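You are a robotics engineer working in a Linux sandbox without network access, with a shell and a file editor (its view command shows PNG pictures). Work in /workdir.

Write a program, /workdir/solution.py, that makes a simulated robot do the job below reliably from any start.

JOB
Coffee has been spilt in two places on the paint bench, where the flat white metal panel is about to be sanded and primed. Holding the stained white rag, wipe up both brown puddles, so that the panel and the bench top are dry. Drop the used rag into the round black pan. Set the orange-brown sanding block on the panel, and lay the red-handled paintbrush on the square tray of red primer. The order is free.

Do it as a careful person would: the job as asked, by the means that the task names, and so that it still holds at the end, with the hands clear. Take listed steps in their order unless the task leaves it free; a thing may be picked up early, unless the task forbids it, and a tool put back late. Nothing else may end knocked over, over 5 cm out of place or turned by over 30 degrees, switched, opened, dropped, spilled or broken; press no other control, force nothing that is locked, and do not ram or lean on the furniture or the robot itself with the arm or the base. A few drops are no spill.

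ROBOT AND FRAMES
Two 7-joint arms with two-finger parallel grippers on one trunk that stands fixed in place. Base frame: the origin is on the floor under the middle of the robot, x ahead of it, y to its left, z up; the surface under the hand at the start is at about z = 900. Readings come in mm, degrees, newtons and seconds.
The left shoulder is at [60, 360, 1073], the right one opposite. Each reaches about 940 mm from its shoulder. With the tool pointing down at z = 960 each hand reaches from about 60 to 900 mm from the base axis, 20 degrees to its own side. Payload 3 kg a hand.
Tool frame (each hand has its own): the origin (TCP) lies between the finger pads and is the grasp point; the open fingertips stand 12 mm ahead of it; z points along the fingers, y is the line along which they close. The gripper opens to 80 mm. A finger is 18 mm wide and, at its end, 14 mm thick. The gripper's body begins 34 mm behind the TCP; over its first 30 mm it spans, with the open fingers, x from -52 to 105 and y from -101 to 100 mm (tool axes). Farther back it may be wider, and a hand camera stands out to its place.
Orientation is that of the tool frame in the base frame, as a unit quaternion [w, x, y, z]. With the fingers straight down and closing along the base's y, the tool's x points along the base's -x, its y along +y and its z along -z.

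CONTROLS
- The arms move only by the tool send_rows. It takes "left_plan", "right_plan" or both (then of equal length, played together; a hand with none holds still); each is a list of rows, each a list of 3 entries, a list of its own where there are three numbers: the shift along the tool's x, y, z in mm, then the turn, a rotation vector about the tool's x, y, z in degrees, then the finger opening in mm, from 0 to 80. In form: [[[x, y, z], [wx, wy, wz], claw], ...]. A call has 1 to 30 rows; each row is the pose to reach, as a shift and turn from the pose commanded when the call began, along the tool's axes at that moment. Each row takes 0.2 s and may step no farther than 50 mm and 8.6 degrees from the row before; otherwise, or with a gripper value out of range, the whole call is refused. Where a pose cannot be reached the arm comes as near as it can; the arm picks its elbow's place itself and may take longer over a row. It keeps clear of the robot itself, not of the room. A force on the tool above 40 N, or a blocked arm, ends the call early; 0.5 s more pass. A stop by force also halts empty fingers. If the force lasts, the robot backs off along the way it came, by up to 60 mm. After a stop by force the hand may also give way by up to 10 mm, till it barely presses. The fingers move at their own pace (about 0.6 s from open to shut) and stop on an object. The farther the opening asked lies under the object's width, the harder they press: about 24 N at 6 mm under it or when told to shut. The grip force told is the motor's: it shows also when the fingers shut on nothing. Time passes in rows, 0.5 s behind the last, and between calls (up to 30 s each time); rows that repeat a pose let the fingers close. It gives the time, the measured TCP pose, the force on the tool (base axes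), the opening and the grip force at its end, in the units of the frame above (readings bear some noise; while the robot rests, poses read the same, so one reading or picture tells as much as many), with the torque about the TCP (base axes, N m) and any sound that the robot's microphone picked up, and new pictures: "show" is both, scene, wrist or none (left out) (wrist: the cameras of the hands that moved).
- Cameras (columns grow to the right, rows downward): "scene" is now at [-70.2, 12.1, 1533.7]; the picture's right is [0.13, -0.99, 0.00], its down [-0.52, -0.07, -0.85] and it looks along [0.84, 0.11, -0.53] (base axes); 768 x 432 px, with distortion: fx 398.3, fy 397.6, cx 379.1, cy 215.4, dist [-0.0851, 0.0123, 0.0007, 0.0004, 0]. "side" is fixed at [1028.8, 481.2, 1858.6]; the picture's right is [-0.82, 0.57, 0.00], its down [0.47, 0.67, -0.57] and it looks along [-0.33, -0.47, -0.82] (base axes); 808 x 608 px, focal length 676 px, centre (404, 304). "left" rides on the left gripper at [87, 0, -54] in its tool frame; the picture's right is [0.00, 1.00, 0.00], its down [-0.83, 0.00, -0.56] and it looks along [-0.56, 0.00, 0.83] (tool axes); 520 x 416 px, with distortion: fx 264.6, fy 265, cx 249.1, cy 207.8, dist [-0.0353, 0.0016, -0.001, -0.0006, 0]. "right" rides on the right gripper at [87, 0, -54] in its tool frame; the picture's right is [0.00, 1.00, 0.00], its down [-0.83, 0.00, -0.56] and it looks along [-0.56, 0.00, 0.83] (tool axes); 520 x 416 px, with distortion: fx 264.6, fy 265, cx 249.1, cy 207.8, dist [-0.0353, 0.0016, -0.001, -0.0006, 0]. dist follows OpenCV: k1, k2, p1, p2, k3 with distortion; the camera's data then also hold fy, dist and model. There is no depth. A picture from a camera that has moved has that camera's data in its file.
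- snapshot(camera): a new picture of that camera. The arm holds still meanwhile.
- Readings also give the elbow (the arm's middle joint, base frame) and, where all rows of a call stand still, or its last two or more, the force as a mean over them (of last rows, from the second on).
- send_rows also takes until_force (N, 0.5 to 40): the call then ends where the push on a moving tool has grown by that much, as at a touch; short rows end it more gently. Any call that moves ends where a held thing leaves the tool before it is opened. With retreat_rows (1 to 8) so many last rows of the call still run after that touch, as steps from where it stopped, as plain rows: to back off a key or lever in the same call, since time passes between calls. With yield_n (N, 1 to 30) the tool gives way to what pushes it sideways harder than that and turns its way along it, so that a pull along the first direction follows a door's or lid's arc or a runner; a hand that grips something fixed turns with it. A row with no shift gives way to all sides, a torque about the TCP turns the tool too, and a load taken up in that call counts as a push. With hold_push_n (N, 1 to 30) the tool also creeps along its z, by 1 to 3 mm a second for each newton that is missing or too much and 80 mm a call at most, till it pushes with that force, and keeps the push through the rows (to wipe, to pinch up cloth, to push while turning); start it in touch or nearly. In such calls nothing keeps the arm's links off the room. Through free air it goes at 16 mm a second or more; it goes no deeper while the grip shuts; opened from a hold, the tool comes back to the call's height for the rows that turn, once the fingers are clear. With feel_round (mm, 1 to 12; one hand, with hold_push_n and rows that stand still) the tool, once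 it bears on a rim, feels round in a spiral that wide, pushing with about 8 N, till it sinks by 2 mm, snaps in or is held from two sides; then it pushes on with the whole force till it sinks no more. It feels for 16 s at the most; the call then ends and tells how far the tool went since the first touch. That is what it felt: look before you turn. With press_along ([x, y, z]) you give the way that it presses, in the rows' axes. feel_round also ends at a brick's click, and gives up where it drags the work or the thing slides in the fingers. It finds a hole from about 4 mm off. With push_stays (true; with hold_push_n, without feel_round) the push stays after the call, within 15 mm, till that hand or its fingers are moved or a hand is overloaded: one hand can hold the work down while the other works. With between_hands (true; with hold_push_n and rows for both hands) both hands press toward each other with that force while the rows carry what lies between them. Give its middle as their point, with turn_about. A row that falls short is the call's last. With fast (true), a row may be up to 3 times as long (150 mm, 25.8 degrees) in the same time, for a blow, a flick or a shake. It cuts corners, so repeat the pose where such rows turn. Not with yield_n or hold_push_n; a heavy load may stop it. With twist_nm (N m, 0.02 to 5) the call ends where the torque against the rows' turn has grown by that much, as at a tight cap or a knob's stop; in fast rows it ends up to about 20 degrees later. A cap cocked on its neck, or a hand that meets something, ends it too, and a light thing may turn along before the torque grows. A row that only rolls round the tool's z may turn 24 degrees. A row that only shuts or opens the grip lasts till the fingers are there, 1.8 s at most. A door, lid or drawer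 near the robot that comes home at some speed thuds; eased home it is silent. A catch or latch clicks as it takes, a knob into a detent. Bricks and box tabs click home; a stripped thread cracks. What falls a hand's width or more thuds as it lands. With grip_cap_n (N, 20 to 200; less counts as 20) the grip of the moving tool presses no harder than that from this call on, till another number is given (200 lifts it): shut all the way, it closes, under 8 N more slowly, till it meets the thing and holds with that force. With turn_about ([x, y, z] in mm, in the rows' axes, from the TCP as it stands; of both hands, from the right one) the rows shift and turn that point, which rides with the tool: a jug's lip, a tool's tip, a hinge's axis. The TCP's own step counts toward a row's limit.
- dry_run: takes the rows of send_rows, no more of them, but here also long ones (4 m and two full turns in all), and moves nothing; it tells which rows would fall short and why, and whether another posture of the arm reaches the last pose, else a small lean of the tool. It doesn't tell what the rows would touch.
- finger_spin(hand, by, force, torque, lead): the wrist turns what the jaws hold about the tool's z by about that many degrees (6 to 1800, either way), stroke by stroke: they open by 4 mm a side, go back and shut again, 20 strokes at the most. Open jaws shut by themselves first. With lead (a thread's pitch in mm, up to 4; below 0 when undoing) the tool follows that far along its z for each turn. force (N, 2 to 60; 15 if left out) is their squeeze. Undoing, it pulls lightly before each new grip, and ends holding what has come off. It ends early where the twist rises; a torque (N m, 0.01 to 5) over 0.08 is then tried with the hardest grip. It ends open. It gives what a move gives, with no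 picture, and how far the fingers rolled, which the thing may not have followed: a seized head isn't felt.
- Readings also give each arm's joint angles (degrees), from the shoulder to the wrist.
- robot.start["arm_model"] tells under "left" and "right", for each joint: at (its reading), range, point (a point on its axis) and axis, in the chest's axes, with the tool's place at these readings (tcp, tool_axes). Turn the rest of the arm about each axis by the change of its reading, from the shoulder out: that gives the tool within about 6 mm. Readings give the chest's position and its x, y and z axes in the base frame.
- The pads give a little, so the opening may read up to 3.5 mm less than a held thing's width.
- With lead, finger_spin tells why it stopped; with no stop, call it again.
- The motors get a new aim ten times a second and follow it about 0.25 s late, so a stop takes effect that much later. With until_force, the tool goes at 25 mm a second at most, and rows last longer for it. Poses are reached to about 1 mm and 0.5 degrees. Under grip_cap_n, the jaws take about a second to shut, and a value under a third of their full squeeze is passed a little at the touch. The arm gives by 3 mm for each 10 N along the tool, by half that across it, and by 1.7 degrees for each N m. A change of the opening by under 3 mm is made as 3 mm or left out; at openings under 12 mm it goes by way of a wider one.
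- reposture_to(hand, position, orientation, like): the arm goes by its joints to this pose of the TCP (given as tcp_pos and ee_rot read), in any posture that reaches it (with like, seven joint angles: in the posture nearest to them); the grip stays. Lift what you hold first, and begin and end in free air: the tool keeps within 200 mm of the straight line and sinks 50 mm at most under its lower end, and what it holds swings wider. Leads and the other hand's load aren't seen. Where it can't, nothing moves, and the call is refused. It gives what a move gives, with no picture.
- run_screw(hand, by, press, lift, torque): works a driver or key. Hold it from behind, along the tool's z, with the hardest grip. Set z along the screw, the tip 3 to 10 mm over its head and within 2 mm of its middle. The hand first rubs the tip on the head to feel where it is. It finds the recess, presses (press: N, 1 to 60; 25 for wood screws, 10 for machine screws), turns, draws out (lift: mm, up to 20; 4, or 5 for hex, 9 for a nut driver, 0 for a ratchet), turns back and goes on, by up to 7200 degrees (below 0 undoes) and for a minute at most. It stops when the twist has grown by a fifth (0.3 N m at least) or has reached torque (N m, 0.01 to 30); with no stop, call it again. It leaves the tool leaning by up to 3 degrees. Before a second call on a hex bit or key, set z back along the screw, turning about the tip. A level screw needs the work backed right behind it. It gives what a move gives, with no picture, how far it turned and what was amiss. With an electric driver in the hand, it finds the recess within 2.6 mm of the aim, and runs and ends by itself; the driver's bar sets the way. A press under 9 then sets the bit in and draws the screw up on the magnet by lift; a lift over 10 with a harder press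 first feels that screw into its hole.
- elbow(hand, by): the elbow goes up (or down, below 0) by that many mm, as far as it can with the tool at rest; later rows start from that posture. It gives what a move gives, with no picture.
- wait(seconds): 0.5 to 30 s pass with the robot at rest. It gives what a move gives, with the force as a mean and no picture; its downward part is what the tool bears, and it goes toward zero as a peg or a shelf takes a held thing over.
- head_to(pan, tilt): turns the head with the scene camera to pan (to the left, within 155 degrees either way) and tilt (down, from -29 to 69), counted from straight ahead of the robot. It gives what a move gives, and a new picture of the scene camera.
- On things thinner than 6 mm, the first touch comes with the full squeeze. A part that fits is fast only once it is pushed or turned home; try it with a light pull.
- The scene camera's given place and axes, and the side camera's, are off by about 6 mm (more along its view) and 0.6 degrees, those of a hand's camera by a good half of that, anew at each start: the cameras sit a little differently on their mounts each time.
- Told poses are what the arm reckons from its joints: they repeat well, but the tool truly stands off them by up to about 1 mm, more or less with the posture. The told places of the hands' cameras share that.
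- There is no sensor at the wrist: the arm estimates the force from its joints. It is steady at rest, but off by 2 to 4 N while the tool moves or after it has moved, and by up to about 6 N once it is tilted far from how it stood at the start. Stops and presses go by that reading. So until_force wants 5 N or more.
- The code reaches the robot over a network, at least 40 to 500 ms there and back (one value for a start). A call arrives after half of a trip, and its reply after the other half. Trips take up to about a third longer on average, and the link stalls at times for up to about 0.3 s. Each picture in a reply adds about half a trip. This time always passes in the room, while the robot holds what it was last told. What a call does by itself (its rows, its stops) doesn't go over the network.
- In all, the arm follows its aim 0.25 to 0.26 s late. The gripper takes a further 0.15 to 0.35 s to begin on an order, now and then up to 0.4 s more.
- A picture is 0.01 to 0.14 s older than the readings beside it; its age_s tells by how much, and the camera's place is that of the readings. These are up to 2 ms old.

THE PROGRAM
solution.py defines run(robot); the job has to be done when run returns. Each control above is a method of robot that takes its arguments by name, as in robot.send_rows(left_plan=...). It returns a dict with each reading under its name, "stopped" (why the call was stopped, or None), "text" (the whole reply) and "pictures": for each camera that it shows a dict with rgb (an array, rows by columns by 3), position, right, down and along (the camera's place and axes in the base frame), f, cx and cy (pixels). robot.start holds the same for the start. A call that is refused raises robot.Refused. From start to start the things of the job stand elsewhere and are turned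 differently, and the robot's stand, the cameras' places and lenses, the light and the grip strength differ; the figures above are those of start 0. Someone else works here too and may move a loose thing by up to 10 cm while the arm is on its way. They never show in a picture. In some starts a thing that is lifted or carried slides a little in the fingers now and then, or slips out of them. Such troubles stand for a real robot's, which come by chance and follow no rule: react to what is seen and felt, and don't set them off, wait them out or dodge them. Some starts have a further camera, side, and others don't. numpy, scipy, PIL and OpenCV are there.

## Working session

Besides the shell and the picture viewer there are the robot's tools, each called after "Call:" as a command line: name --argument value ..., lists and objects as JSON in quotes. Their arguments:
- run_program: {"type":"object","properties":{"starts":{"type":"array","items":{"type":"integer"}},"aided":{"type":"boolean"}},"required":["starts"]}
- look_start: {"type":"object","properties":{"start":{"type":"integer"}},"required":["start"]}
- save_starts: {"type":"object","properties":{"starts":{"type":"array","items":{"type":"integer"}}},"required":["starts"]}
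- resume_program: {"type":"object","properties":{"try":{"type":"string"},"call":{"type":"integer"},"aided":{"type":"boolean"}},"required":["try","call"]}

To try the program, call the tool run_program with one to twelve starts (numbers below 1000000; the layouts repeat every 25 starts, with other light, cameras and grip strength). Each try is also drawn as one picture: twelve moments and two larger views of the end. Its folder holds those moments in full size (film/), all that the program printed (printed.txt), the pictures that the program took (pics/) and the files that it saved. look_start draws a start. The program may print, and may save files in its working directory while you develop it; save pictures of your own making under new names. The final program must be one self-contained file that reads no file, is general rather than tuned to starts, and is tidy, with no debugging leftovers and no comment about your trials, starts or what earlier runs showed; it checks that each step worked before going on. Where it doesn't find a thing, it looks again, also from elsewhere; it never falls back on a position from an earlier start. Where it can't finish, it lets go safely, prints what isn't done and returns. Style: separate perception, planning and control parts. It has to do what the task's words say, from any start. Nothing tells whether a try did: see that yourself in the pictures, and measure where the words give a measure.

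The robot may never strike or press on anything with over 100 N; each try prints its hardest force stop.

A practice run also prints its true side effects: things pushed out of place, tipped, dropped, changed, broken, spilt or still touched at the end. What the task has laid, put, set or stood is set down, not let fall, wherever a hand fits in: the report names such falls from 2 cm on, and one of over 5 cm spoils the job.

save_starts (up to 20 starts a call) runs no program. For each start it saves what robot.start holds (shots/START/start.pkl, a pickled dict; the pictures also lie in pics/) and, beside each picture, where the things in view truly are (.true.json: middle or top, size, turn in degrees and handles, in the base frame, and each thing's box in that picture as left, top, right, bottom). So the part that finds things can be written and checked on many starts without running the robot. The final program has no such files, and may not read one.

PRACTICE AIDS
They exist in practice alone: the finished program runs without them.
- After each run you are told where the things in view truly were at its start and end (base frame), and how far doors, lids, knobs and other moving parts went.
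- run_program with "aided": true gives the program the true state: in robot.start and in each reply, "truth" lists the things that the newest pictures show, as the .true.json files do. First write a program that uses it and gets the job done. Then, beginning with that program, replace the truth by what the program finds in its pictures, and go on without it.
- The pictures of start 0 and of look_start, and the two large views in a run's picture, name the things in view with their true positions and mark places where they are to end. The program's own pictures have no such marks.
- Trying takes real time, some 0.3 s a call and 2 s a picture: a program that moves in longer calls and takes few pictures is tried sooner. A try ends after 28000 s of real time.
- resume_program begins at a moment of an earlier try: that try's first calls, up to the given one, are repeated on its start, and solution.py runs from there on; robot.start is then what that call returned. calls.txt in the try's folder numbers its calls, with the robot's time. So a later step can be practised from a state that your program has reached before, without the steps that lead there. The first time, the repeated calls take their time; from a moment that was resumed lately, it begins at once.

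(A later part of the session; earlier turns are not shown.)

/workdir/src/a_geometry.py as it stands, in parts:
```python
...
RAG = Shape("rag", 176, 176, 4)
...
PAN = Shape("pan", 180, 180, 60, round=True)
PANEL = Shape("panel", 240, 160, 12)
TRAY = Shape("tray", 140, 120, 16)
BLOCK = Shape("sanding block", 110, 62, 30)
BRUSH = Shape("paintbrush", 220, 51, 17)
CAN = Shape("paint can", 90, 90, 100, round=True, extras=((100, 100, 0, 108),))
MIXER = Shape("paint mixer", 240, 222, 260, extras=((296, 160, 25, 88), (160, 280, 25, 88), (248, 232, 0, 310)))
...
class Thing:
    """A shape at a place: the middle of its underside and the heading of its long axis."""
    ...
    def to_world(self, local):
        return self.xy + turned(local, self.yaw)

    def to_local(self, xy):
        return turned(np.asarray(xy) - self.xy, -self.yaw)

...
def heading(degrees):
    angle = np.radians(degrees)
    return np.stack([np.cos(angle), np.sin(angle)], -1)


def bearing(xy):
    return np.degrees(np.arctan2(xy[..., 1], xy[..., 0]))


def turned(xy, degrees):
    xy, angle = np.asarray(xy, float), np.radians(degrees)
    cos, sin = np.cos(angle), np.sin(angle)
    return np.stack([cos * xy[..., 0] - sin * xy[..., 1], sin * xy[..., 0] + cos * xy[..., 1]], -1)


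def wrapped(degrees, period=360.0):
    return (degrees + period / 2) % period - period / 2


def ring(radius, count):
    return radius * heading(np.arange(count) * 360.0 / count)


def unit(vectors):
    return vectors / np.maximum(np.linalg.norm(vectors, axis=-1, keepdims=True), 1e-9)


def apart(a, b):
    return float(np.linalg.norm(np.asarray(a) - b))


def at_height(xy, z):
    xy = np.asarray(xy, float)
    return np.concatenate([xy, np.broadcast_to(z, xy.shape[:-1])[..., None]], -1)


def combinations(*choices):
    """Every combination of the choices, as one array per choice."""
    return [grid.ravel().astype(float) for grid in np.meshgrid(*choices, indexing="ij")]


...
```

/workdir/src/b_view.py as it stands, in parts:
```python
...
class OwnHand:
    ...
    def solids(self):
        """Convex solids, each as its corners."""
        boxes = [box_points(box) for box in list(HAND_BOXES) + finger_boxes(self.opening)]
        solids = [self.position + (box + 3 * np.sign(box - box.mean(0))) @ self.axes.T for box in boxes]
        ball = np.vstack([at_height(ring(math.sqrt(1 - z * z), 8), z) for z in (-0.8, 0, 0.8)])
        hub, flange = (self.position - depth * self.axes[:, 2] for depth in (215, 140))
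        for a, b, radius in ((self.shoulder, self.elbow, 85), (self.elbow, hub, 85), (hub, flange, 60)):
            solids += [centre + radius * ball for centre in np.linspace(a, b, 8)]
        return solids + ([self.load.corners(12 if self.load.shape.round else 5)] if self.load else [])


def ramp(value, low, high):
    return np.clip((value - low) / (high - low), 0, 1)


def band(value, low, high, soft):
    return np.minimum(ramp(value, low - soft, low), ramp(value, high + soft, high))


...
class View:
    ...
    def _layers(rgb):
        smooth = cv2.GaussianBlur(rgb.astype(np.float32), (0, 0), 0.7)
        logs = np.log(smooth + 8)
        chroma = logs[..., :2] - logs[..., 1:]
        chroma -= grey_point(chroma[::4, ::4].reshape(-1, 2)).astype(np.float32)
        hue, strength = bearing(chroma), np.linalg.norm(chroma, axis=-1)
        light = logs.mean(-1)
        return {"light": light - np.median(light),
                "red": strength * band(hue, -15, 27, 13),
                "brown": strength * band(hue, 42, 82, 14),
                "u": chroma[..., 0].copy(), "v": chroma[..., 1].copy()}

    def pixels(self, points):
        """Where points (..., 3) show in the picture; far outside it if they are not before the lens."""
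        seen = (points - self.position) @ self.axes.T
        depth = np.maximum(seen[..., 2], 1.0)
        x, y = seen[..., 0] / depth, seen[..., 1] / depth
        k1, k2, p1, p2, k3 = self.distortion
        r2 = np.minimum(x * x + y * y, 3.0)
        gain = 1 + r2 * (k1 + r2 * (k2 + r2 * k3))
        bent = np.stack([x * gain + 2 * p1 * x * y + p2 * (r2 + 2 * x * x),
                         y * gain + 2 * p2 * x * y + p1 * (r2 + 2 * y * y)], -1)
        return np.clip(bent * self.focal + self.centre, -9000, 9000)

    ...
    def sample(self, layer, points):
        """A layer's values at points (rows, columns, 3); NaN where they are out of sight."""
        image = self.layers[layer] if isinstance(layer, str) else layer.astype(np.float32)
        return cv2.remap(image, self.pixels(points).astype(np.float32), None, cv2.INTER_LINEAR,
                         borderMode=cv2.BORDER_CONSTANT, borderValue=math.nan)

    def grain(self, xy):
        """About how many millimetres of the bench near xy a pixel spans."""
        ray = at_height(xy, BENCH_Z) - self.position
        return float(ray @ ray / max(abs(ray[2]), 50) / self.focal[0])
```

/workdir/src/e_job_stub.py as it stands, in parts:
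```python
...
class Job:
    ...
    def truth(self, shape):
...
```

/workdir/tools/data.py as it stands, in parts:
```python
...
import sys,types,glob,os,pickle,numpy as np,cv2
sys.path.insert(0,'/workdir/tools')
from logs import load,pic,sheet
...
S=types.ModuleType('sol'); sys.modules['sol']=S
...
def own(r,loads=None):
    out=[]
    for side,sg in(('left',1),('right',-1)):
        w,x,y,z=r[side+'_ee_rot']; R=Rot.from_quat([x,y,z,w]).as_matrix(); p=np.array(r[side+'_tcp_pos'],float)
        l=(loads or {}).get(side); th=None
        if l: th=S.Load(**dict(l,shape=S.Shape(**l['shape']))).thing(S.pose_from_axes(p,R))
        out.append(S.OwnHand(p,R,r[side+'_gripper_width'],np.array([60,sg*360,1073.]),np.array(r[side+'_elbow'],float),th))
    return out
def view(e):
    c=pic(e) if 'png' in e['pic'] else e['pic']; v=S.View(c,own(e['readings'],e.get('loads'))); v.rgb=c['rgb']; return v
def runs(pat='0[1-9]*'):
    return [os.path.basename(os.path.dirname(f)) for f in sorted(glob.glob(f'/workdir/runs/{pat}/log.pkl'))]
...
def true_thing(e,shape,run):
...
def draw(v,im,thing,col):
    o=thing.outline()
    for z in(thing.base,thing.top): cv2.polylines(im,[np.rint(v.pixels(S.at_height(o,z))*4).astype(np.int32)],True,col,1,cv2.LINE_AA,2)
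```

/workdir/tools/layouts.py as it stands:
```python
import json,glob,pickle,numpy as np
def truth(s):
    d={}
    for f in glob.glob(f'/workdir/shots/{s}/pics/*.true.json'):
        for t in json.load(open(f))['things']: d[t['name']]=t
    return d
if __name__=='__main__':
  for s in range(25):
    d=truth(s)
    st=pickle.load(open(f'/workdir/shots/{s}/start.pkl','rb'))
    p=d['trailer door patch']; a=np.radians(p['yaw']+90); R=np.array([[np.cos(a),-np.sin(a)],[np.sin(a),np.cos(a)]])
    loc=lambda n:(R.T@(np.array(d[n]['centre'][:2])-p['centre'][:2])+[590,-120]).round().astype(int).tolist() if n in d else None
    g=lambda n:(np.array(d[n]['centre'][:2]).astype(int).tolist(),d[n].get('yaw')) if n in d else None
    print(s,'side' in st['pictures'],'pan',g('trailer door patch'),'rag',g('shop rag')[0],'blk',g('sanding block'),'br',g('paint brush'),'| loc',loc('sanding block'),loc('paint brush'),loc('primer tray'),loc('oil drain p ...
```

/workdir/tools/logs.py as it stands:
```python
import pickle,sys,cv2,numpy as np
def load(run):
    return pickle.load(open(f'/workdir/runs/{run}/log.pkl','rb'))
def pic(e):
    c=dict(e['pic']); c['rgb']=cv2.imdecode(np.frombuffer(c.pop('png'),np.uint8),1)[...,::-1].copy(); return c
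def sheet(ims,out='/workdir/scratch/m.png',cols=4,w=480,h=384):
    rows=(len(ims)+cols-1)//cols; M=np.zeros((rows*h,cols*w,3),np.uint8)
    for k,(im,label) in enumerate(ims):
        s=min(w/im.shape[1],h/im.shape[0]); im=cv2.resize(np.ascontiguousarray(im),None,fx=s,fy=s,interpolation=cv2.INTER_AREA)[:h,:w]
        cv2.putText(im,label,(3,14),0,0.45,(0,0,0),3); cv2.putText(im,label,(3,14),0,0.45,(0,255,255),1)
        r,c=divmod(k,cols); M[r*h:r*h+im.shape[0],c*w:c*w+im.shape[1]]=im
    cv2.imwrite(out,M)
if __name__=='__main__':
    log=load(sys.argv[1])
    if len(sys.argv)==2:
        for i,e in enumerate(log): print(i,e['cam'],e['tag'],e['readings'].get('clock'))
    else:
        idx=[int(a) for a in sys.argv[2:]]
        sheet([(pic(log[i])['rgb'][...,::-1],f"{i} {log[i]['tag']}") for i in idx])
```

View /workdir/scratch/m.png

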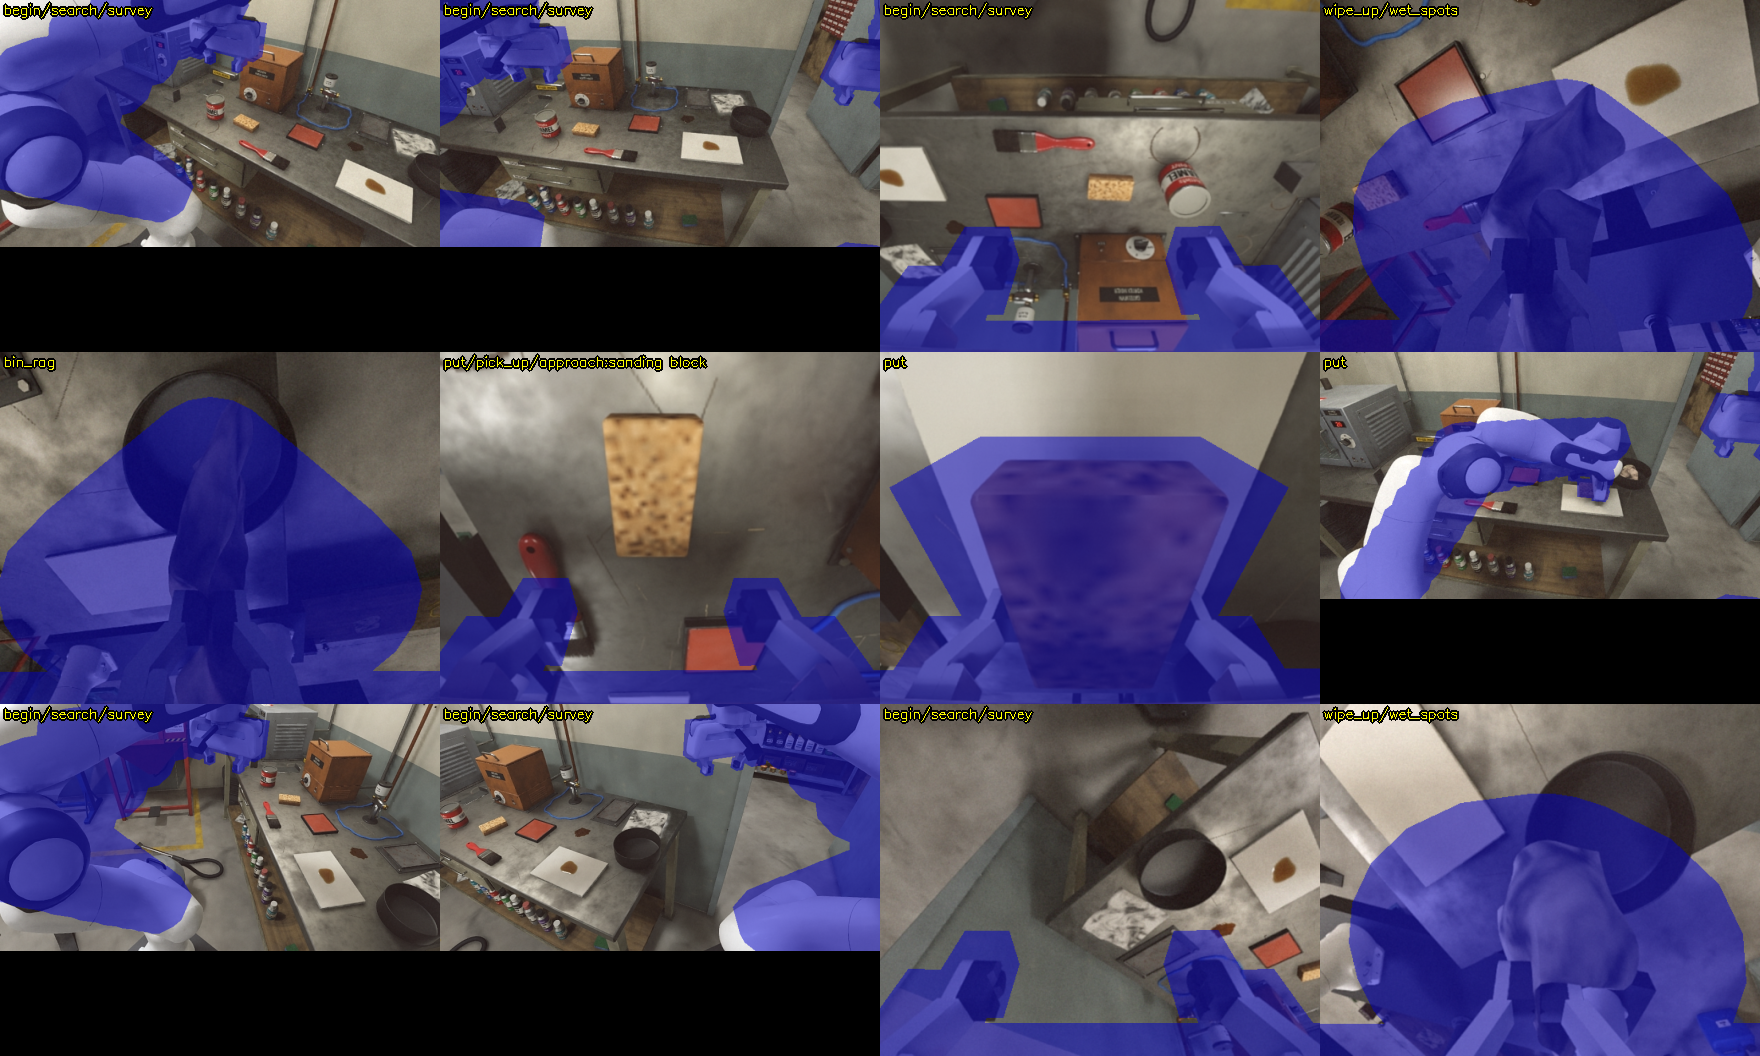

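```bash
cd /workdir; python3 - <<'EOF'
p='/workdir/src/b_view.py'; s=open(p).read()
s=s.replace('''        return solids + ([self.load.corners(12 if self.load.shape.round else 5)] if self.load else [])
''','''        return solids + ([self._load_solid()] if self.load else [])

    def _load_solid(self):
        load = self.load
        if not load.shape.round:
            return load.corners(4)
        return np.vstack([at_height(load.xy + ring(radius, 10), z)
                          for radius, z in ((28, load.top), (48, load.top - 40), (42, load.base))])
''')
a=s.index('        light = logs.mean(-1)'); b=s.index('    def pixels')
s=s[:a]+'''        return {"light": logs.mean(-1) - math.log(128),
                "red": strength * band(hue, -12, 20, 9),
                "orange": strength * band(hue, 27, 48, 7),
                "yellow": strength * band(hue, 55, 78, 10),
                "brown": strength * band(hue, 22, 72, 14)}

'''+s[b:]
open(p,'w').write(s)
EOF
cat > src/b_find.py <<'EOF'


class Probe:
    """Samples a view round many trial places (x, y, yaw) of one shape; `gap` is how far beside an edge."""

    def __init__(self, view, places, base, gap):
        self.view, self.base, self.gap = view, base, gap
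        self.xy, self.yaw = places[:, None, :2], places[:, None, 2]

    def at(self, layer, local, height):
        return self.view.sample(layer, at_height(self.xy + turned(local, self.yaw), self.base + height))

    def step(self, layer, rim, low, high):
        """Inside minus outside, across the outline that a rim with walls from low to high shows."""
        points, normals = (turned(part, self.yaw) for part in rim)
        points = points + self.xy
        height = self.base + np.where(((self.view.position[:2] - points) * normals).sum(-1) > 0, low, high)
        inner, outer = (self.view.sample(layer, at_height(points + side * self.gap * normals, height))
                        for side in (-1, 1))
        return inner - outer

    def flanks(self, layer, outline, heights):
        """Inside minus outside, across the upright edges that bound a body on the left and on the right."""
        corners = self.xy + turned(outline, self.yaw)
        sight = unit(self.xy - self.view.position[:2])
        angle = bearing(turned(corners - self.view.position[:2], -bearing(sight)))
        steps = []
        for side, index in ((1, angle.argmax(1)), (-1, angle.argmin(1))):
            corner = np.repeat(corners[np.arange(len(corners)), index][:, None], len(heights), 1)
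            outward = side * self.gap * turned(sight, 90)
            inner, outer = (self.view.sample(layer, at_height(corner + way * outward, self.base + np.array(heights)))
                            for way in (-1, 1))
            steps.append(inner - outer)
        return np.hstack(steps)

    def mottle(self, points, height, spacing):
        """How much the light differs between neighbouring points."""
        here = self.at("light", points, height)
        return sum(np.abs(here - self.at("light", points + shift, height)) for shift in spacing * np.eye(2)) / 2


def share(values, least_seen=0.6):
    """The mean of each row's values that are in sight; a row that is mostly hidden counts for less."""
    return np.nansum(values, -1) / np.maximum(np.isfinite(values).sum(-1), least_seen * values.shape[-1])


def lattice(x_range, y_range, columns, rows):
    return np.column_stack(combinations(np.linspace(*x_range, columns), np.linspace(*y_range, rows)))


def rim_of(corners, spacing):
    """Points along a counter-clockwise polygon, and their outward normals."""
    points, normals = [], []
    for a, b in zip(corners, np.roll(corners, -1, 0)):
        count = max(1, round(apart(a, b) / spacing))
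        points.extend(a + np.outer(np.arange(0.5, count) / count, b - a))
        normals.extend([turned(unit(b - a), -90)] * count)
    return np.array(points), np.array(normals)


def mirrored(profile):
    """The counter-clockwise outline of a body with these (x, half width) along its axis."""
    profile = np.array(profile, float)
    return np.vstack([profile * [1, -1], profile[::-1]])


def bright(light):
    return ramp(light, 0.0, 0.25)


def dark(light):
    return ramp(light, -0.3, -0.6)


def panel_match(probe):
    face = np.vstack([lattice(span, (-62, 50), 3, 5) for span in ((-105, -62), (52, 95))])
    edge = share(np.tanh(probe.step("light", rim_of(PANEL.outline(), 18), PANEL.height, PANEL.height) / 0.2))
    plain = ramp(probe.mottle(face, PANEL.height, 12), 0.09, 0.03)
    return 0.6 * edge + 0.4 * share(plain * bright(probe.at("light", face, PANEL.height)))


def rag_match(probe):
    face = lattice((-72, 58), (-72, 58), 7, 7)
    edge = share(np.tanh(probe.step("light", rim_of(RAG.outline(), 14), 2, 2) / 0.2))
    blotched = ramp(share(np.minimum(probe.mottle(face, 2, 14), 0.3)), 0.05, 0.1)
    grey = share(ramp(probe.at("brown", face, 2) + probe.at("red", face, 2), 0.3, 0.15))
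    return (0.6 * edge + 0.4 * share(bright(probe.at("light", face, 2))) * blotched) * ramp(grey, 0.3, 0.9)


def pan_match(probe):
    rim = rim_of(ring(PAN.radius, 36), 30)
    edge = share(np.tanh(-probe.step("light", rim, 0, PAN.height) / 0.25))
    walls = np.hstack([probe.at("light", ring(PAN.radius - 4, 18), height) for height in (15, 45)])
    return 0.65 * edge + 0.35 * share(dark(walls))


def tray_match(probe):
    rim = rim_of(TRAY.outline(-7), 12)
    red, light = (np.tanh(probe.step(layer, rim, 14, 14) / 0.25) for layer in ("red", "light"))
    fill = share(ramp(probe.at("red", lattice((-54, 54), (-44, 44), 6, 5), 14), 0.12, 0.35))
    return 0.6 * share(np.maximum(red, light * ramp(fill, 0.1, 0.4)[:, None])) + 0.4 * fill


def block_match(probe):
    rim, face = rim_of(BLOCK.outline(), 9), lattice((-46, 46), (-22, 22), 6, 4)
    body = share(np.tanh(probe.step("brown", rim, 0, BLOCK.height) / 0.15))
    top = share(np.tanh(probe.step("yellow", rim, 20, BLOCK.height) / 0.15))
    fill = sum(share(ramp(probe.at(layer, face, BLOCK.height), 0.1, 0.2)) for layer in ("yellow", "brown")) / 2
    return 0.4 * body + 0.25 * top + 0.35 * fill


HANDLE_PROFILE = ((-110, 5), (-100, 12), (-85, 15.5), (-65, 14.5), (-45, 11.5), (-30, 10),
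                  (-20, 12.5), (-5, 19), (11, 23))
BRISTLE_PROFILE = ((50, 24), (108, 25))


def brush_match(probe):
    handle = share(np.tanh(probe.step("red", rim_of(mirrored(HANDLE_PROFILE), 9), 8, 10) / 0.25))
    bristles = share(np.tanh(-probe.step("light", rim_of(mirrored(BRISTLE_PROFILE), 12), 5, 13) / 0.25), 0.4)
    red = share(ramp(probe.at("red", lattice((-98, 2), (-5, 5), 8, 2), 14), 0.15, 0.45))
    black = share(dark(probe.at("light", lattice((60, 100), (-15, 15), 3, 3), 13)), 0.4)
    return 0.4 * handle + 0.2 * bristles + 0.25 * red + 0.15 * black


def can_match(probe):
    facing = CAN.radius * heading(np.linspace(-65, 65, 7))
    bands = np.hstack([probe.at("red", facing, height) for height in (8, 18, 82, 90)])
    edge = probe.flanks("red", CAN.outline(), (8, 18, 82, 90))
    lid = probe.at("red", ring(28, 8), CAN.height)
    foot = probe.step("red", (facing, unit(facing)), 2, 2)
    return (0.4 * share(ramp(bands, 0.2, 0.45)) + 0.15 * share(np.tanh(edge / 0.25))
            + 0.2 * share(np.tanh(foot / 0.25)) + 0.25 * share(ramp(lid, 0.3, 0.1)) * share(ramp(bands, 0.1, 0.3)))


def mixer_match(probe):
    outline = MIXER.outline()
    edge = np.hstack([probe.step("orange", rim_of(outline, 24), 10, MIXER.height),
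                      probe.flanks("orange", outline, np.linspace(25, 240, 9))])
    body = np.hstack([probe.at("orange", lattice((-90, 90), (-80, 80), 3, 3), height) for height in (40, 130, 220)])
    return 0.6 * share(np.tanh(edge / 0.15), 0.4) + 0.4 * share(ramp(body, 0.1, 0.25), 0.4)


@dataclass(frozen=True)
class Looks:
    """How a shape is told in a picture: a hint where to try, the match itself, and the yaws that differ."""
    hint: tuple
    match: object
    period: float
    enough: float


LOOKS = {
    PANEL: Looks(("light", 1, 70, 170), panel_match, 180, 0.55),
    RAG: Looks(("light", 1, 70, 140), rag_match, 90, 0.5),
    PAN: Looks(("light", -1, 75, 125), pan_match, 0, 0.6),
    TRAY: Looks(("red", 1, 45, 110), tray_match, 180, 0.55),
    BLOCK: Looks(("yellow", 1, 24, 80), block_match, 180, 0.6),
    BRUSH: Looks(("red", 1, 10, 45), brush_match, 360, 0.5),
    CAN: Looks(("red", 1, 35, 90), can_match, 0, 0.6),
    MIXER: Looks(("orange", 1, 90, 260), mixer_match, 180, 0.55),
}


class Fitter:
    """Finds the place at which one shape matches one view best."""

    def __init__(self, view, shape, base):
        self.view, self.shape, self.base, self.looks = view, shape, base, LOOKS[shape]

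    def match(self, places, gap):
        if self.shape.round:
            places[:, 2] = bearing(self.view.position[:2] - places[:, :2])
        gap = max(gap, 0.9 * self.view.grain(places[:, :2].mean(0)))
        return self.looks.match(Probe(self.view, places, self.base, gap))

    def hints(self, centre, extent, count):
        """Places at which the hint's layer stands out from what is round it."""
        layer, sign, inner, outer = self.looks.hint
        spacing = min(18.0, max(8.0, inner / 2))
        offsets = np.arange(-extent, extent + 1, spacing)
        xy = centre + np.stack(np.meshgrid(offsets, offsets), -1)
        values = sign * self.view.sample(layer, at_height(xy, self.base + 0.6 * self.shape.height))
        seen = np.isfinite(values)

        def mean_within(radius):
            total, weight = (ndimage.uniform_filter(a, 1 + round(1.7 * radius / spacing), mode="constant")
                             for a in (np.where(seen, values, 0.0), seen.astype(float)))
            return total / np.maximum(weight, 0.05)

        standout = np.where(seen, mean_within(inner) - mean_within(outer), -1.0)
        peaks = (standout == ndimage.maximum_filter(standout, 5)) & (standout > 0.02)
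        return xy[peaks][np.argsort(-standout[peaks])[:count]]

    def around(self, xy):
        """The best of a coarse set of places round a hint."""
        stride = np.clip(self.shape.width / 8, 8, 20)
        along = np.arange(-8, 96, 12) if self.shape is BRUSH else stride * np.arange(-3, 4)
        across = stride * (np.arange(-1, 2) if self.shape is BRUSH else np.arange(-3, 4))
        x, y, yaw = combinations(along, across, np.arange(0, max(self.looks.period, 1), 10))
        places = np.column_stack([xy + turned(np.column_stack([x, y]), yaw), yaw])
        scores = self.match(places, 0.9 * stride)
        return places[scores.argmax()], scores.max()

    def refine(self, place, strides=(8, 4, 2, 1)):
        """Climb from a place to the best match near it: (place, score)."""
        moves = np.column_stack(combinations((0, -1, 1), (0, -1, 1), (0,) if self.shape.round else (0, -1, 1)))
        for stride in strides:
            for _ in range(8):
                places = place + moves * stride * [1, 1, math.degrees(1 / self.shape.radius)]
                scores = self.match(places, stride + (5 if self.shape is RAG else 1.5))
                place = places[scores.argmax()]
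                if scores.argmax() == 0:
                    break
        return place, float(self.match(place[None], 9 if self.shape is RAG else 4)[0])

    def best(self, centre, extent, guess=None):
        """The best match within `extent` of the centre: (thing, score)."""
        trials = [self.around(xy) for xy in self.hints(centre, extent, 5 if guess else 9)]
        starts = [place for place, _ in sorted(trials, key=lambda trial: -trial[1])[:3]]
        if guess:
            starts.append(np.array([*guess.xy, guess.yaw]))
        place, score = max(map(self.refine, starts), key=lambda fit: fit[1], default=(np.zeros(3), 0.0))
        return Thing(self.shape, place[:2], float(wrapped(place[2])), self.base), score
EOF
cat > scratch/ev1.py <<'EOF'
"""Per view and shape: best fit against the truth."""
import sys,time; sys.path.insert(0,'/workdir/tools')
from data import *
shapes=[getattr(S,n) for n in sys.argv[2].split(',')]; out=[]
def visible(v,t):
    pts=S.at_height(t.to_world(S.lattice((-.45*t.shape.length,.45*t.shape.length),(-.45*t.shape.width,.45*t.shape.width),5,5)),t.top)
    return np.isfinite(v.sample('light',pts[None])).mean()
t0=time.time()
for run in runs():
    for i,e in enumerate(load(run)):
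        if e['cam']=='side' or e['tag']=='': continue
        survey='survey' in e['tag']
        if survey and not e['tag'].startswith('begin'): continue
        v=None
        for sh in shapes:
            if sh in(S.MIXER,S.CAN): want=survey or 'locate:sanding' in e['tag'] and 'is_done' not in e['tag']
            else: want=survey or e['tag'].endswith(':'+sh.name) or sh is S.PAN and e['tag']=='bin_rag' or sh is S.PANEL and 'wet' in e['tag']
            if not want: continue
            v=v or view(e); t=true_thing(e,sh,run)
            if t is None: continue
            F=S.Fitter(v,sh,t.base if t.base>905 else 900.)
            th,sc=F.best(np.array([650.,250]),750) if survey else F.best(t.xy+[30,-40],190,S.replace(t,xy=t.xy+[30,-40]))
            d=t.to_local(th.xy); out.append(dict(run=run,i=i,shape=sh.name,kind=('scene' if e['cam']=='scene' else 'wsurvey') if survey else e['tag'].split('/')[-1].split(':')[0]+('*' if 'is_done' in e['tag'] else ''),vis=visible(v,t),d=d,dyaw=0 if sh.round else S.wrapped(th.yaw-t.yaw,S.LOOKS[sh].period),score=sc,th=(th.xy,th.yaw,th.base)))
pickle.dump(out,open(sys.argv[1],'wb')); print('t',time.time()-t0,len(out))
EOF
cat > scratch/rep.py <<'EOF'
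import sys,pickle,numpy as np
from collections import defaultdict
np.set_printoptions(precision=2,suppress=True,linewidth=200)
out=sum((pickle.load(open(f,'rb')) for f in sys.argv[1:]),[]); G=defaultdict(list)
for o in out: G[o['shape'],o['kind']].append(o)
for k in sorted(G):
    g=G[k]; ok=[o for o in g if np.hypot(*o['d'])<45]; bad=[o for o in g if np.hypot(*o['d'])>=45]
    e=np.array([np.hypot(*o['d']) for o in ok] or [0]); y=np.abs([o['dyaw'] for o in ok] or [0]); s=[o['score'] for o in ok] or [0]
    print('%-14s%-10s ok %3d err %4.1f/%4.1f yaw %4.1f/%4.1f'%(*k,len(ok),np.median(e),e.max(),np.median(y),y.max()),'score',np.percentile(s,[0,15,50]),'| bad',len(bad),'(vis>.7: %d)'%sum(o['vis']>.7 for o in bad),[(o['run'][-2:],o['i'],round(o['score'],2)) for o in sorted(bad,key=lambda o:-o['score'])[:2]])
EOF
export OMP_NUM_THREADS=1 OPENBLAS_NUM_THREADS=1; python3 scratch/ev1.py scratch/e1.pkl PANEL,RAG,PAN,TRAY,CAN & python3 scratch/ev1.py scratch/e2.pkl BLOCK,BRUSH,MIXER; wait; python3 scratch/rep.py scratch/e1.pkl scratch/e2.pkl
```

```text
t 37.33877086639404 357
t 51.54242825508118 575
paint can     locate     ok  14 err  6.2/40.2 yaw  0.0/ 0.0 score [0.01 0.41 0.47] | bad 18 (vis>.7: 1) [('35', 19, 0.78), ('33', 21, 0.42)]
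paint can     scene      ok  37 err 12.0/44.1 yaw  0.0/ 0.0 score [0.72 0.79 0.85] | bad 5 (vis>.7: 0) [('25', 5, 0.65), ('32', 6, 0.62)]
paint can     wsurvey    ok  12 err  6.9/18.3 yaw  0.0/ 0.0 score [0.76 0.8  0.83] | bad 16 (vis>.7: 1) [('25', 7, 0.72), ('32', 7, 0.69)]
paint mixer   locate     ok   7 err 24.3/40.4 yaw  5.6/11.2 score [0.1  0.13 0.25] | bad 25 (vis>.7: 0) [('26', 19, 0.61), ('25', 19, 0.59)]
paint mixer   scene      ok  12 err 22.7/41.1 yaw 77.9/89.6 score [0.59 0.62 0.75] | bad 30 (vis>.7: 26) [('39', 5, 0.83), ('36', 4, 0.8)]
paint mixer   wsurvey    ok   3 err 12.1/12.3 yaw  3.0/ 7.9 score [0.85 0.85 0.85] | bad 25 (vis>.7: 0) [('45', 7, 0.53), ('39', 7, 0.48)]
paintbrush    approach   ok  14 err  3.4/ 7.2 yaw  0.5/ 4.1 score [0.85 0.87 0.92] | bad 0 (vis>.7: 0) []
paintbrush    locate     ok  14 err  4.9/ 8.5 yaw  0.5/ 4.5 score [0.84 0.85 0.94] | bad 0 (vis>.7: 0) []
paintbrush    locate*    ok   7 err 10.2/37.2 yaw  1.0/ 6.1 score [0.52 0.54 0.59] | bad 7 (vis>.7: 7) [('26', 31, 0.66), ('39', 33, 0.65)]
paintbrush    scene      ok  41 err  9.3/26.3 yaw  0.6/ 1.5 score [0.84 0.87 0.96] | bad 1 (vis>.7: 0) [('32', 5, 0.31)]
paintbrush    wsurvey    ok  18 err  5.0/16.1 yaw  0.6/ 3.4 score [0.7  0.87 0.95] | bad 10 (vis>.7: 0) [('41', 8, 0.69), ('30', 8, 0.68)]
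pan           bin_rag    ok  31 err  3.2/ 7.1 yaw  0.0/ 0.0 score [0.74 0.88 0.92] | bad 0 (vis>.7: 0) []
pan           locate     ok  15 err  4.0/ 5.1 yaw  0.0/ 0.0 score [0.86 0.88 0.91] | bad 0 (vis>.7: 0) []
pan           scene      ok  42 err 10.2/24.0 yaw  0.0/ 0.0 score [0.76 0.81 0.84] | bad 0 (vis>.7: 0) []
pan           wsurvey    ok  16 err  4.6/ 9.2 yaw  0.0/ 0.0 score [0.6  0.82 0.86] | bad 12 (vis>.7: 0) [('30', 7, 0.6), ('41', 7, 0.58)]
panel         locate     ok  19 err  3.2/ 9.2 yaw  0.2/ 0.8 score [0.85 0.86 0.98] | bad 0 (vis>.7: 0) []
panel         locate*    ok  14 err  3.0/ 8.8 yaw  0.2/ 0.8 score [0.75 0.87 0.88] | bad 0 (vis>.7: 0) []
panel         scene      ok  42 err  8.9/27.0 yaw  0.2/ 1.0 score [0.66 0.93 0.97] | bad 0 (vis>.7: 0) []
panel         wet_spots  ok  47 err  4.0/39.6 yaw  0.2/ 2.0 score [0.55 0.77 0.9 ] | bad 9 (vis>.7: 7) [('25', 12, 0.82), ('33', 12, 0.75)]
panel         wsurvey    ok  24 err  4.8/18.4 yaw  0.4/ 1.2 score [0.84 0.89 0.95] | bad 4 (vis>.7: 3) [('32', 8, 0.61), ('45', 8, 0.61)]
rag           approach   ok  15 err 10.8/42.6 yaw  4.0/ 7.0 score [0.58 0.62 0.77] | bad 0 (vis>.7: 0) []
rag           locate     ok  15 err  9.6/13.2 yaw  5.6/ 6.5 score [0.65 0.69 0.77] | bad 0 (vis>.7: 0) []
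rag           scene      ok  32 err 20.0/43.5 yaw  2.4/16.1 score [0.7  0.71 0.76] | bad 10 (vis>.7: 7) [('27', 4, 0.8), ('36', 6, 0.75)]
rag           wsurvey    ok  18 err  9.7/40.4 yaw  2.0/ 6.3 score [0.64 0.7  0.84] | bad 10 (vis>.7: 0) [('33', 7, 0.58), ('42', 7, 0.57)]
sanding block approach   ok  27 err  3.0/ 7.8 yaw  0.4/ 1.2 score [0.85 0.92 0.97] | bad 0 (vis>.7: 0) []
sanding block locate     ok  31 err  3.6/ 9.5 yaw  0.2/ 1.8 score [0.91 0.95 0.98] | bad 1 (vis>.7: 0) [('28', 31, 0.0)]
sanding block locate*    ok  14 err  3.2/ 9.2 yaw  0.0/ 2.3 score [0.87 0.97 0.98] | bad 0 (vis>.7: 0) []
sanding block scene      ok  39 err 11.0/32.7 yaw  0.7/ 4.3 score [0.65 0.82 0.87] | bad 3 (vis>.7: 2) [('35', 6, 0.79), ('35', 4, 0.74)]
sanding block wsurvey    ok  19 err  7.3/21.4 yaw  1.4/ 9.4 score [0.6  0.77 0.83] | bad 9 (vis>.7: 0) [('28', 8, 0.59), ('27', 8, 0.57)]
tray          locate     ok  14 err  3.1/ 8.8 yaw  0.0/ 0.6 score [0.73 0.99 0.99] | bad 0 (vis>.7: 0) []
tray          locate*    ok  14 err  2.3/24.5 yaw  0.0/88.8 score [0.78 0.8  0.87] | bad 0 (vis>.7: 0) []
tray          scene      ok  41 err 11.1/24.9 yaw  0.6/ 1.3 score [0.91 0.94 0.96] | bad 1 (vis>.7: 0) [('32', 5, 0.14)]
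tray          wsurvey    ok  24 err  7.7/19.0 yaw  0.6/86.9 score [0.85 0.94 0.96] | bad 4 (vis>.7: 0) [('28', 7, 0.56), ('39', 7, 0.56)]
```

```bash
cd /workdir; cat > scratch/show.py <<'EOF'
import sys; sys.path.insert(0,'/workdir/tools')
from data import *
out=sum((pickle.load(open(f,'rb')) for f in('scratch/e1.pkl','scratch/e2.pkl')),[])
SH={s.name:s for s in S.LOOKS}; ims=[]
for spec in sys.argv[1:]:
    name,kind,n=spec.split(','); g=[o for o in out if o['shape'].endswith(name) and o['kind']==kind and (o['vis']>.3 or o['score']>.6)]
    g=sorted(g,key=lambda o:-min(np.hypot(*o['d']),45)-o['score'])[:int(n)]
    for o in g:
        e=load(o['run'])[o['i']]; v=view(e); im=v.rgb[...,::-1].copy(); sh=SH[o['shape']]; t=true_thing(e,sh,o['run'])
        th=S.Thing(sh,*o['th']); draw(v,im,t,(0,255,0)); draw(v,im,th,(255,0,255))
        if e['cam']=='scene':
            c=v.pixels(S.at_height(th.xy,th.top)).astype(int); x0=int(np.clip(c[0]-125,0,518)); y0=int(np.clip(c[1]-100,0,232)); im=im[y0:y0+200,x0:x0+250]
        ims.append((im,f"{o['run'][-2:]} {o['i']} {name} {o['score']:.2f}"))
sheet(ims,cols=5,w=380,h=304)
EOF
python3 scratch/show.py mixer,scene,4 mixer,locate,3 can,locate,1 can,wsurvey,2 rag,scene,3 rag,approach,1 block,scene,1 'brush,locate*,3' panel,wet_spots,2
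```

```text
(no output)
```

View /workdir/scratch/m.png

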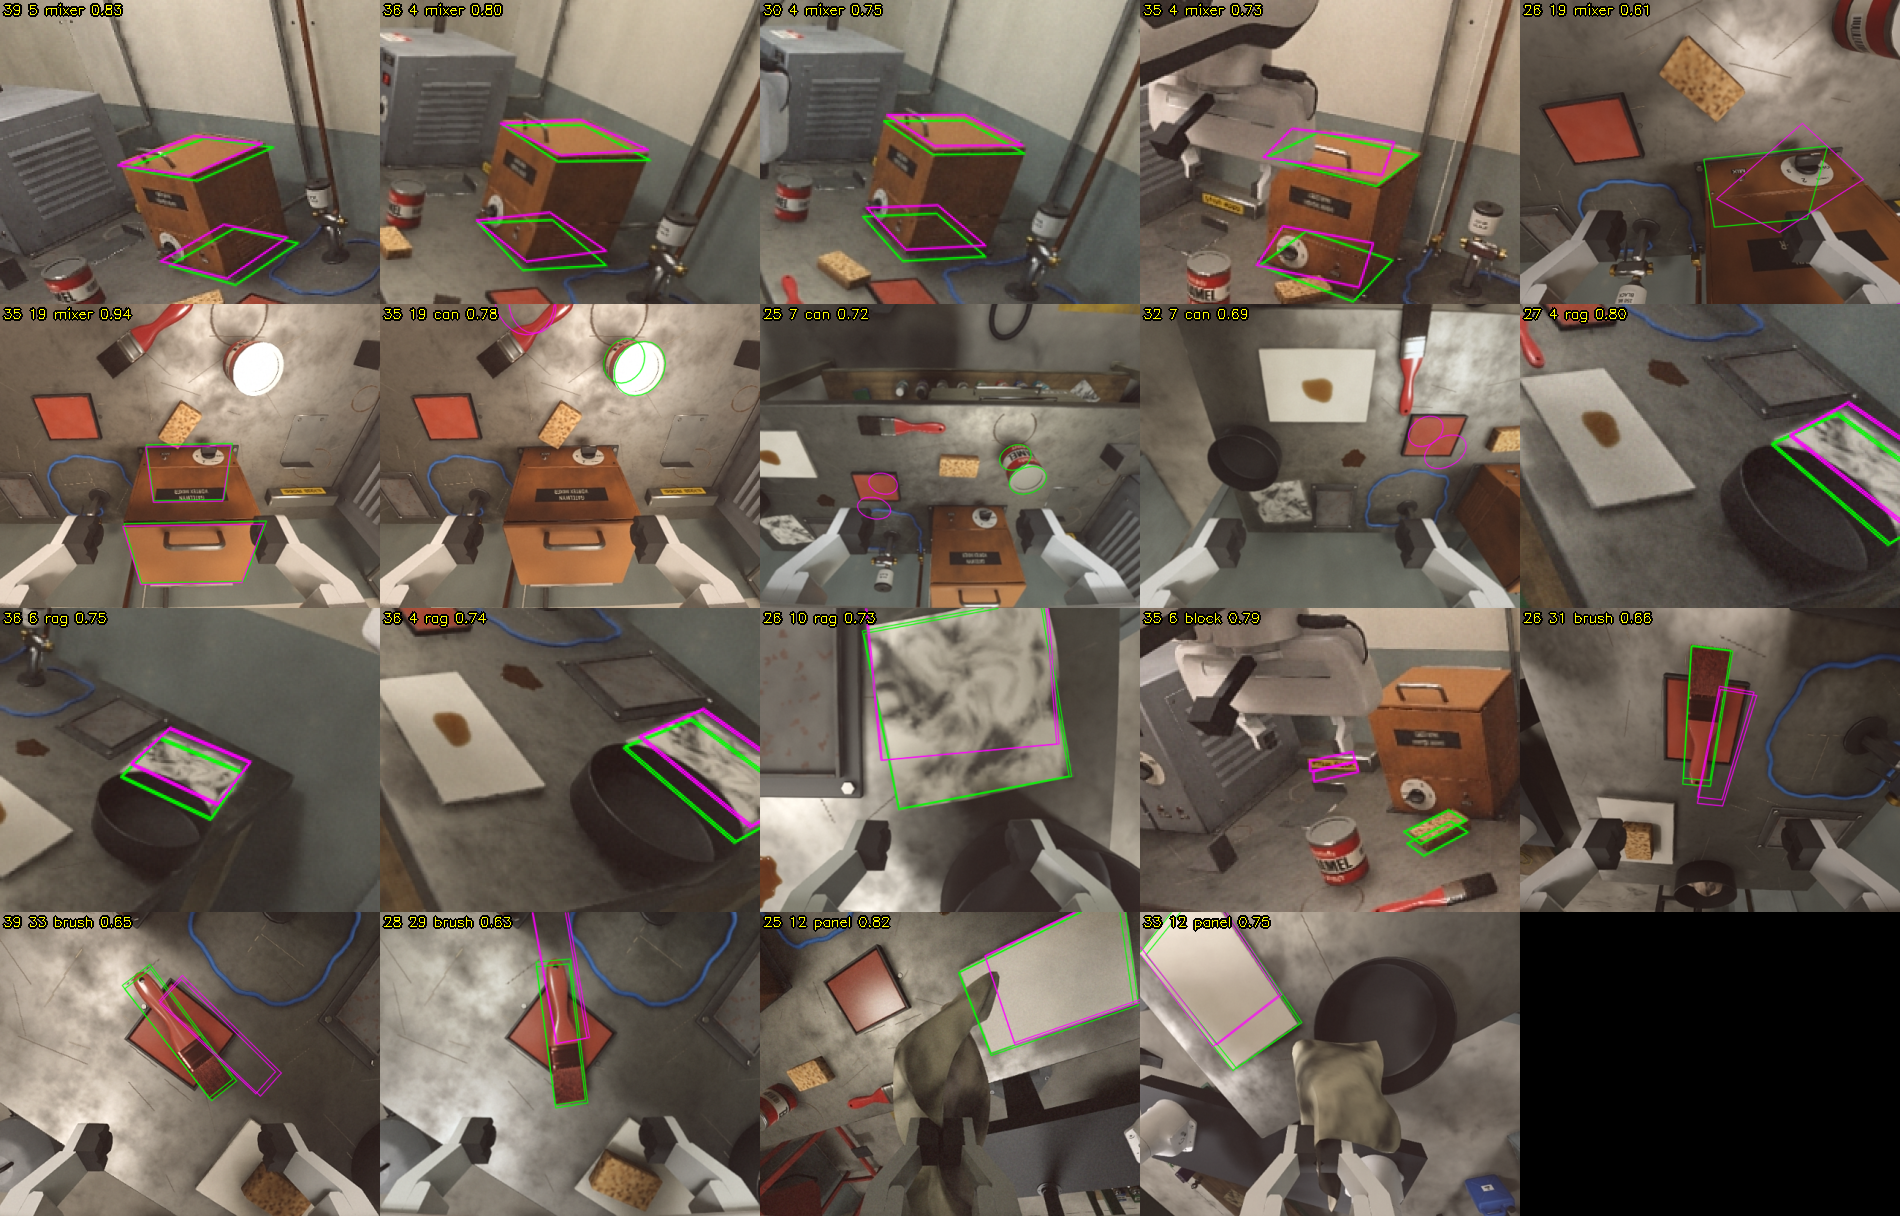

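```bash
cd /workdir; cat > scratch/cal.py <<'EOF'
import sys; sys.path.insert(0,'/workdir/tools')
from data import *
np.set_printoptions(precision=1,suppress=True,linewidth=200)
out=pickle.load(open('scratch/e2.pkl','rb'))
def edges(rgb):
    g=cv2.GaussianBlur(np.log(rgb.astype(np.float32).mean(-1)+8),(0,0),1.2)
    return cv2.Sobel(g,-1,1,0),cv2.Sobel(g,-1,0,1)
def axis(pics):
    G=np.array([edges(p['rgb']) for p in pics]); m=np.median(G,0)
    m=np.clip(m,-.6,.6)[:,270:400]; gx,gy=m; W=gx.shape[1]
    sc=[]; cs=np.arange(2*220,2*280)
    for c in cs:
        x=np.arange(60,230); sc.append((-gx[:,x]*gx[:,c-x]+gy[:,x]*gy[:,c-x]).sum())
    k=int(np.argmax(sc)); return cs[k]/2,sc[k]/np.sort(sc)[len(sc)//2]
for run in runs():
    log=load(run); pics=[pic(e) for e in log if e['cam']=='left' and e['readings']['left_gripper_width']>78]
    a,q=axis(pics[:2]); b,_=axis(pics); errs=[]
    for o in out:
        if o['run']==run and o['kind']=='approach':
            e=log[o['i']]; sh={s.name:s for s in S.LOOKS}[o['shape']]; t=true_thing(e,sh,run); R=own(e['readings'])[0].axes
            errs.append((np.r_[o['th'][0]-t.xy,0]@R)[:2])
    print(run[-2:],'axis',a,b,'off px',round(b-pics[0]['cx'],1),'pred mm',round((b-pics[0]['cx'])*100/265,1),'err y',np.array(errs)[:,1],'err x',np.array(errs)[:,0])
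EOF
python3 scratch/cal.py
```

```text
25 axis 253.5 253.5 off px 4.4 pred mm 1.7 err y [1.8 1.1] err x [ 3.1 -2. ]
27 axis 240.0 240.0 off px -9.1 pred mm -3.4 err y [-2.8 -2.5 -2.5] err x [-0.9  0.9  2.4]
32 axis 246.5 246.0 off px -3.1 pred mm -1.2 err y [-1.2 -1.2 -1.3] err x [-1.6 -1.8 -1. ]
45 axis 253.5 253.5 off px 4.4 pred mm 1.7 err y [1.7 0.9 0.6] err x [-3.3 -2.7 -7.2]
26 axis 251.5 251.5 off px 2.4 pred mm 0.9 err y [0.7 0. ] err x [0.7 3.1]
28 axis 257.5 257.0 off px 7.9 pred mm 3.0 err y [2.6 1.8 2.7 2.8] err x [ 0.6  1.8 -1.3  3.7]
30 axis 246.5 246.0 off px -3.1 pred mm -1.2 err y [ 0.  -2.4] err x [ 0.  -2.1]
31 axis 250.5 250.5 off px 1.4 pred mm 0.5 err y [-0.6  0.5  1.2  1.4  1. ] err x [0.2 1.9 4.1 4.  4. ]
33 axis 255.0 255.0 off px 5.9 pred mm 2.2 err y [5.3 3.4 7. ] err x [ 5.3 -1.5  0.2]
35 axis 240.0 240.5 off px -8.6 pred mm -3.2 err y [-3.  -3.3 -3.7] err x [ 0.5  1.4 -4.1]
36 axis 246.0 246.0 off px -3.1 pred mm -1.2 err y [-1.4 -1.7 -2.1] err x [3.  5.5 2.8]
39 axis 253.5 253.5 off px 4.4 pred mm 1.7 err y [1.6 2.5 1.4] err x [ 0.4  0.8 -4.7]
41 axis 250.5 250.0 off px 0.9 pred mm 0.3 err y [-1.4 -1.7] err x [-1.3 -0.8]
42 axis 261.5 261.0 off px 11.9 pred mm 4.5 err y [4.1 4.6 3. ] err x [ 2.7 -1.2  1. ]
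```

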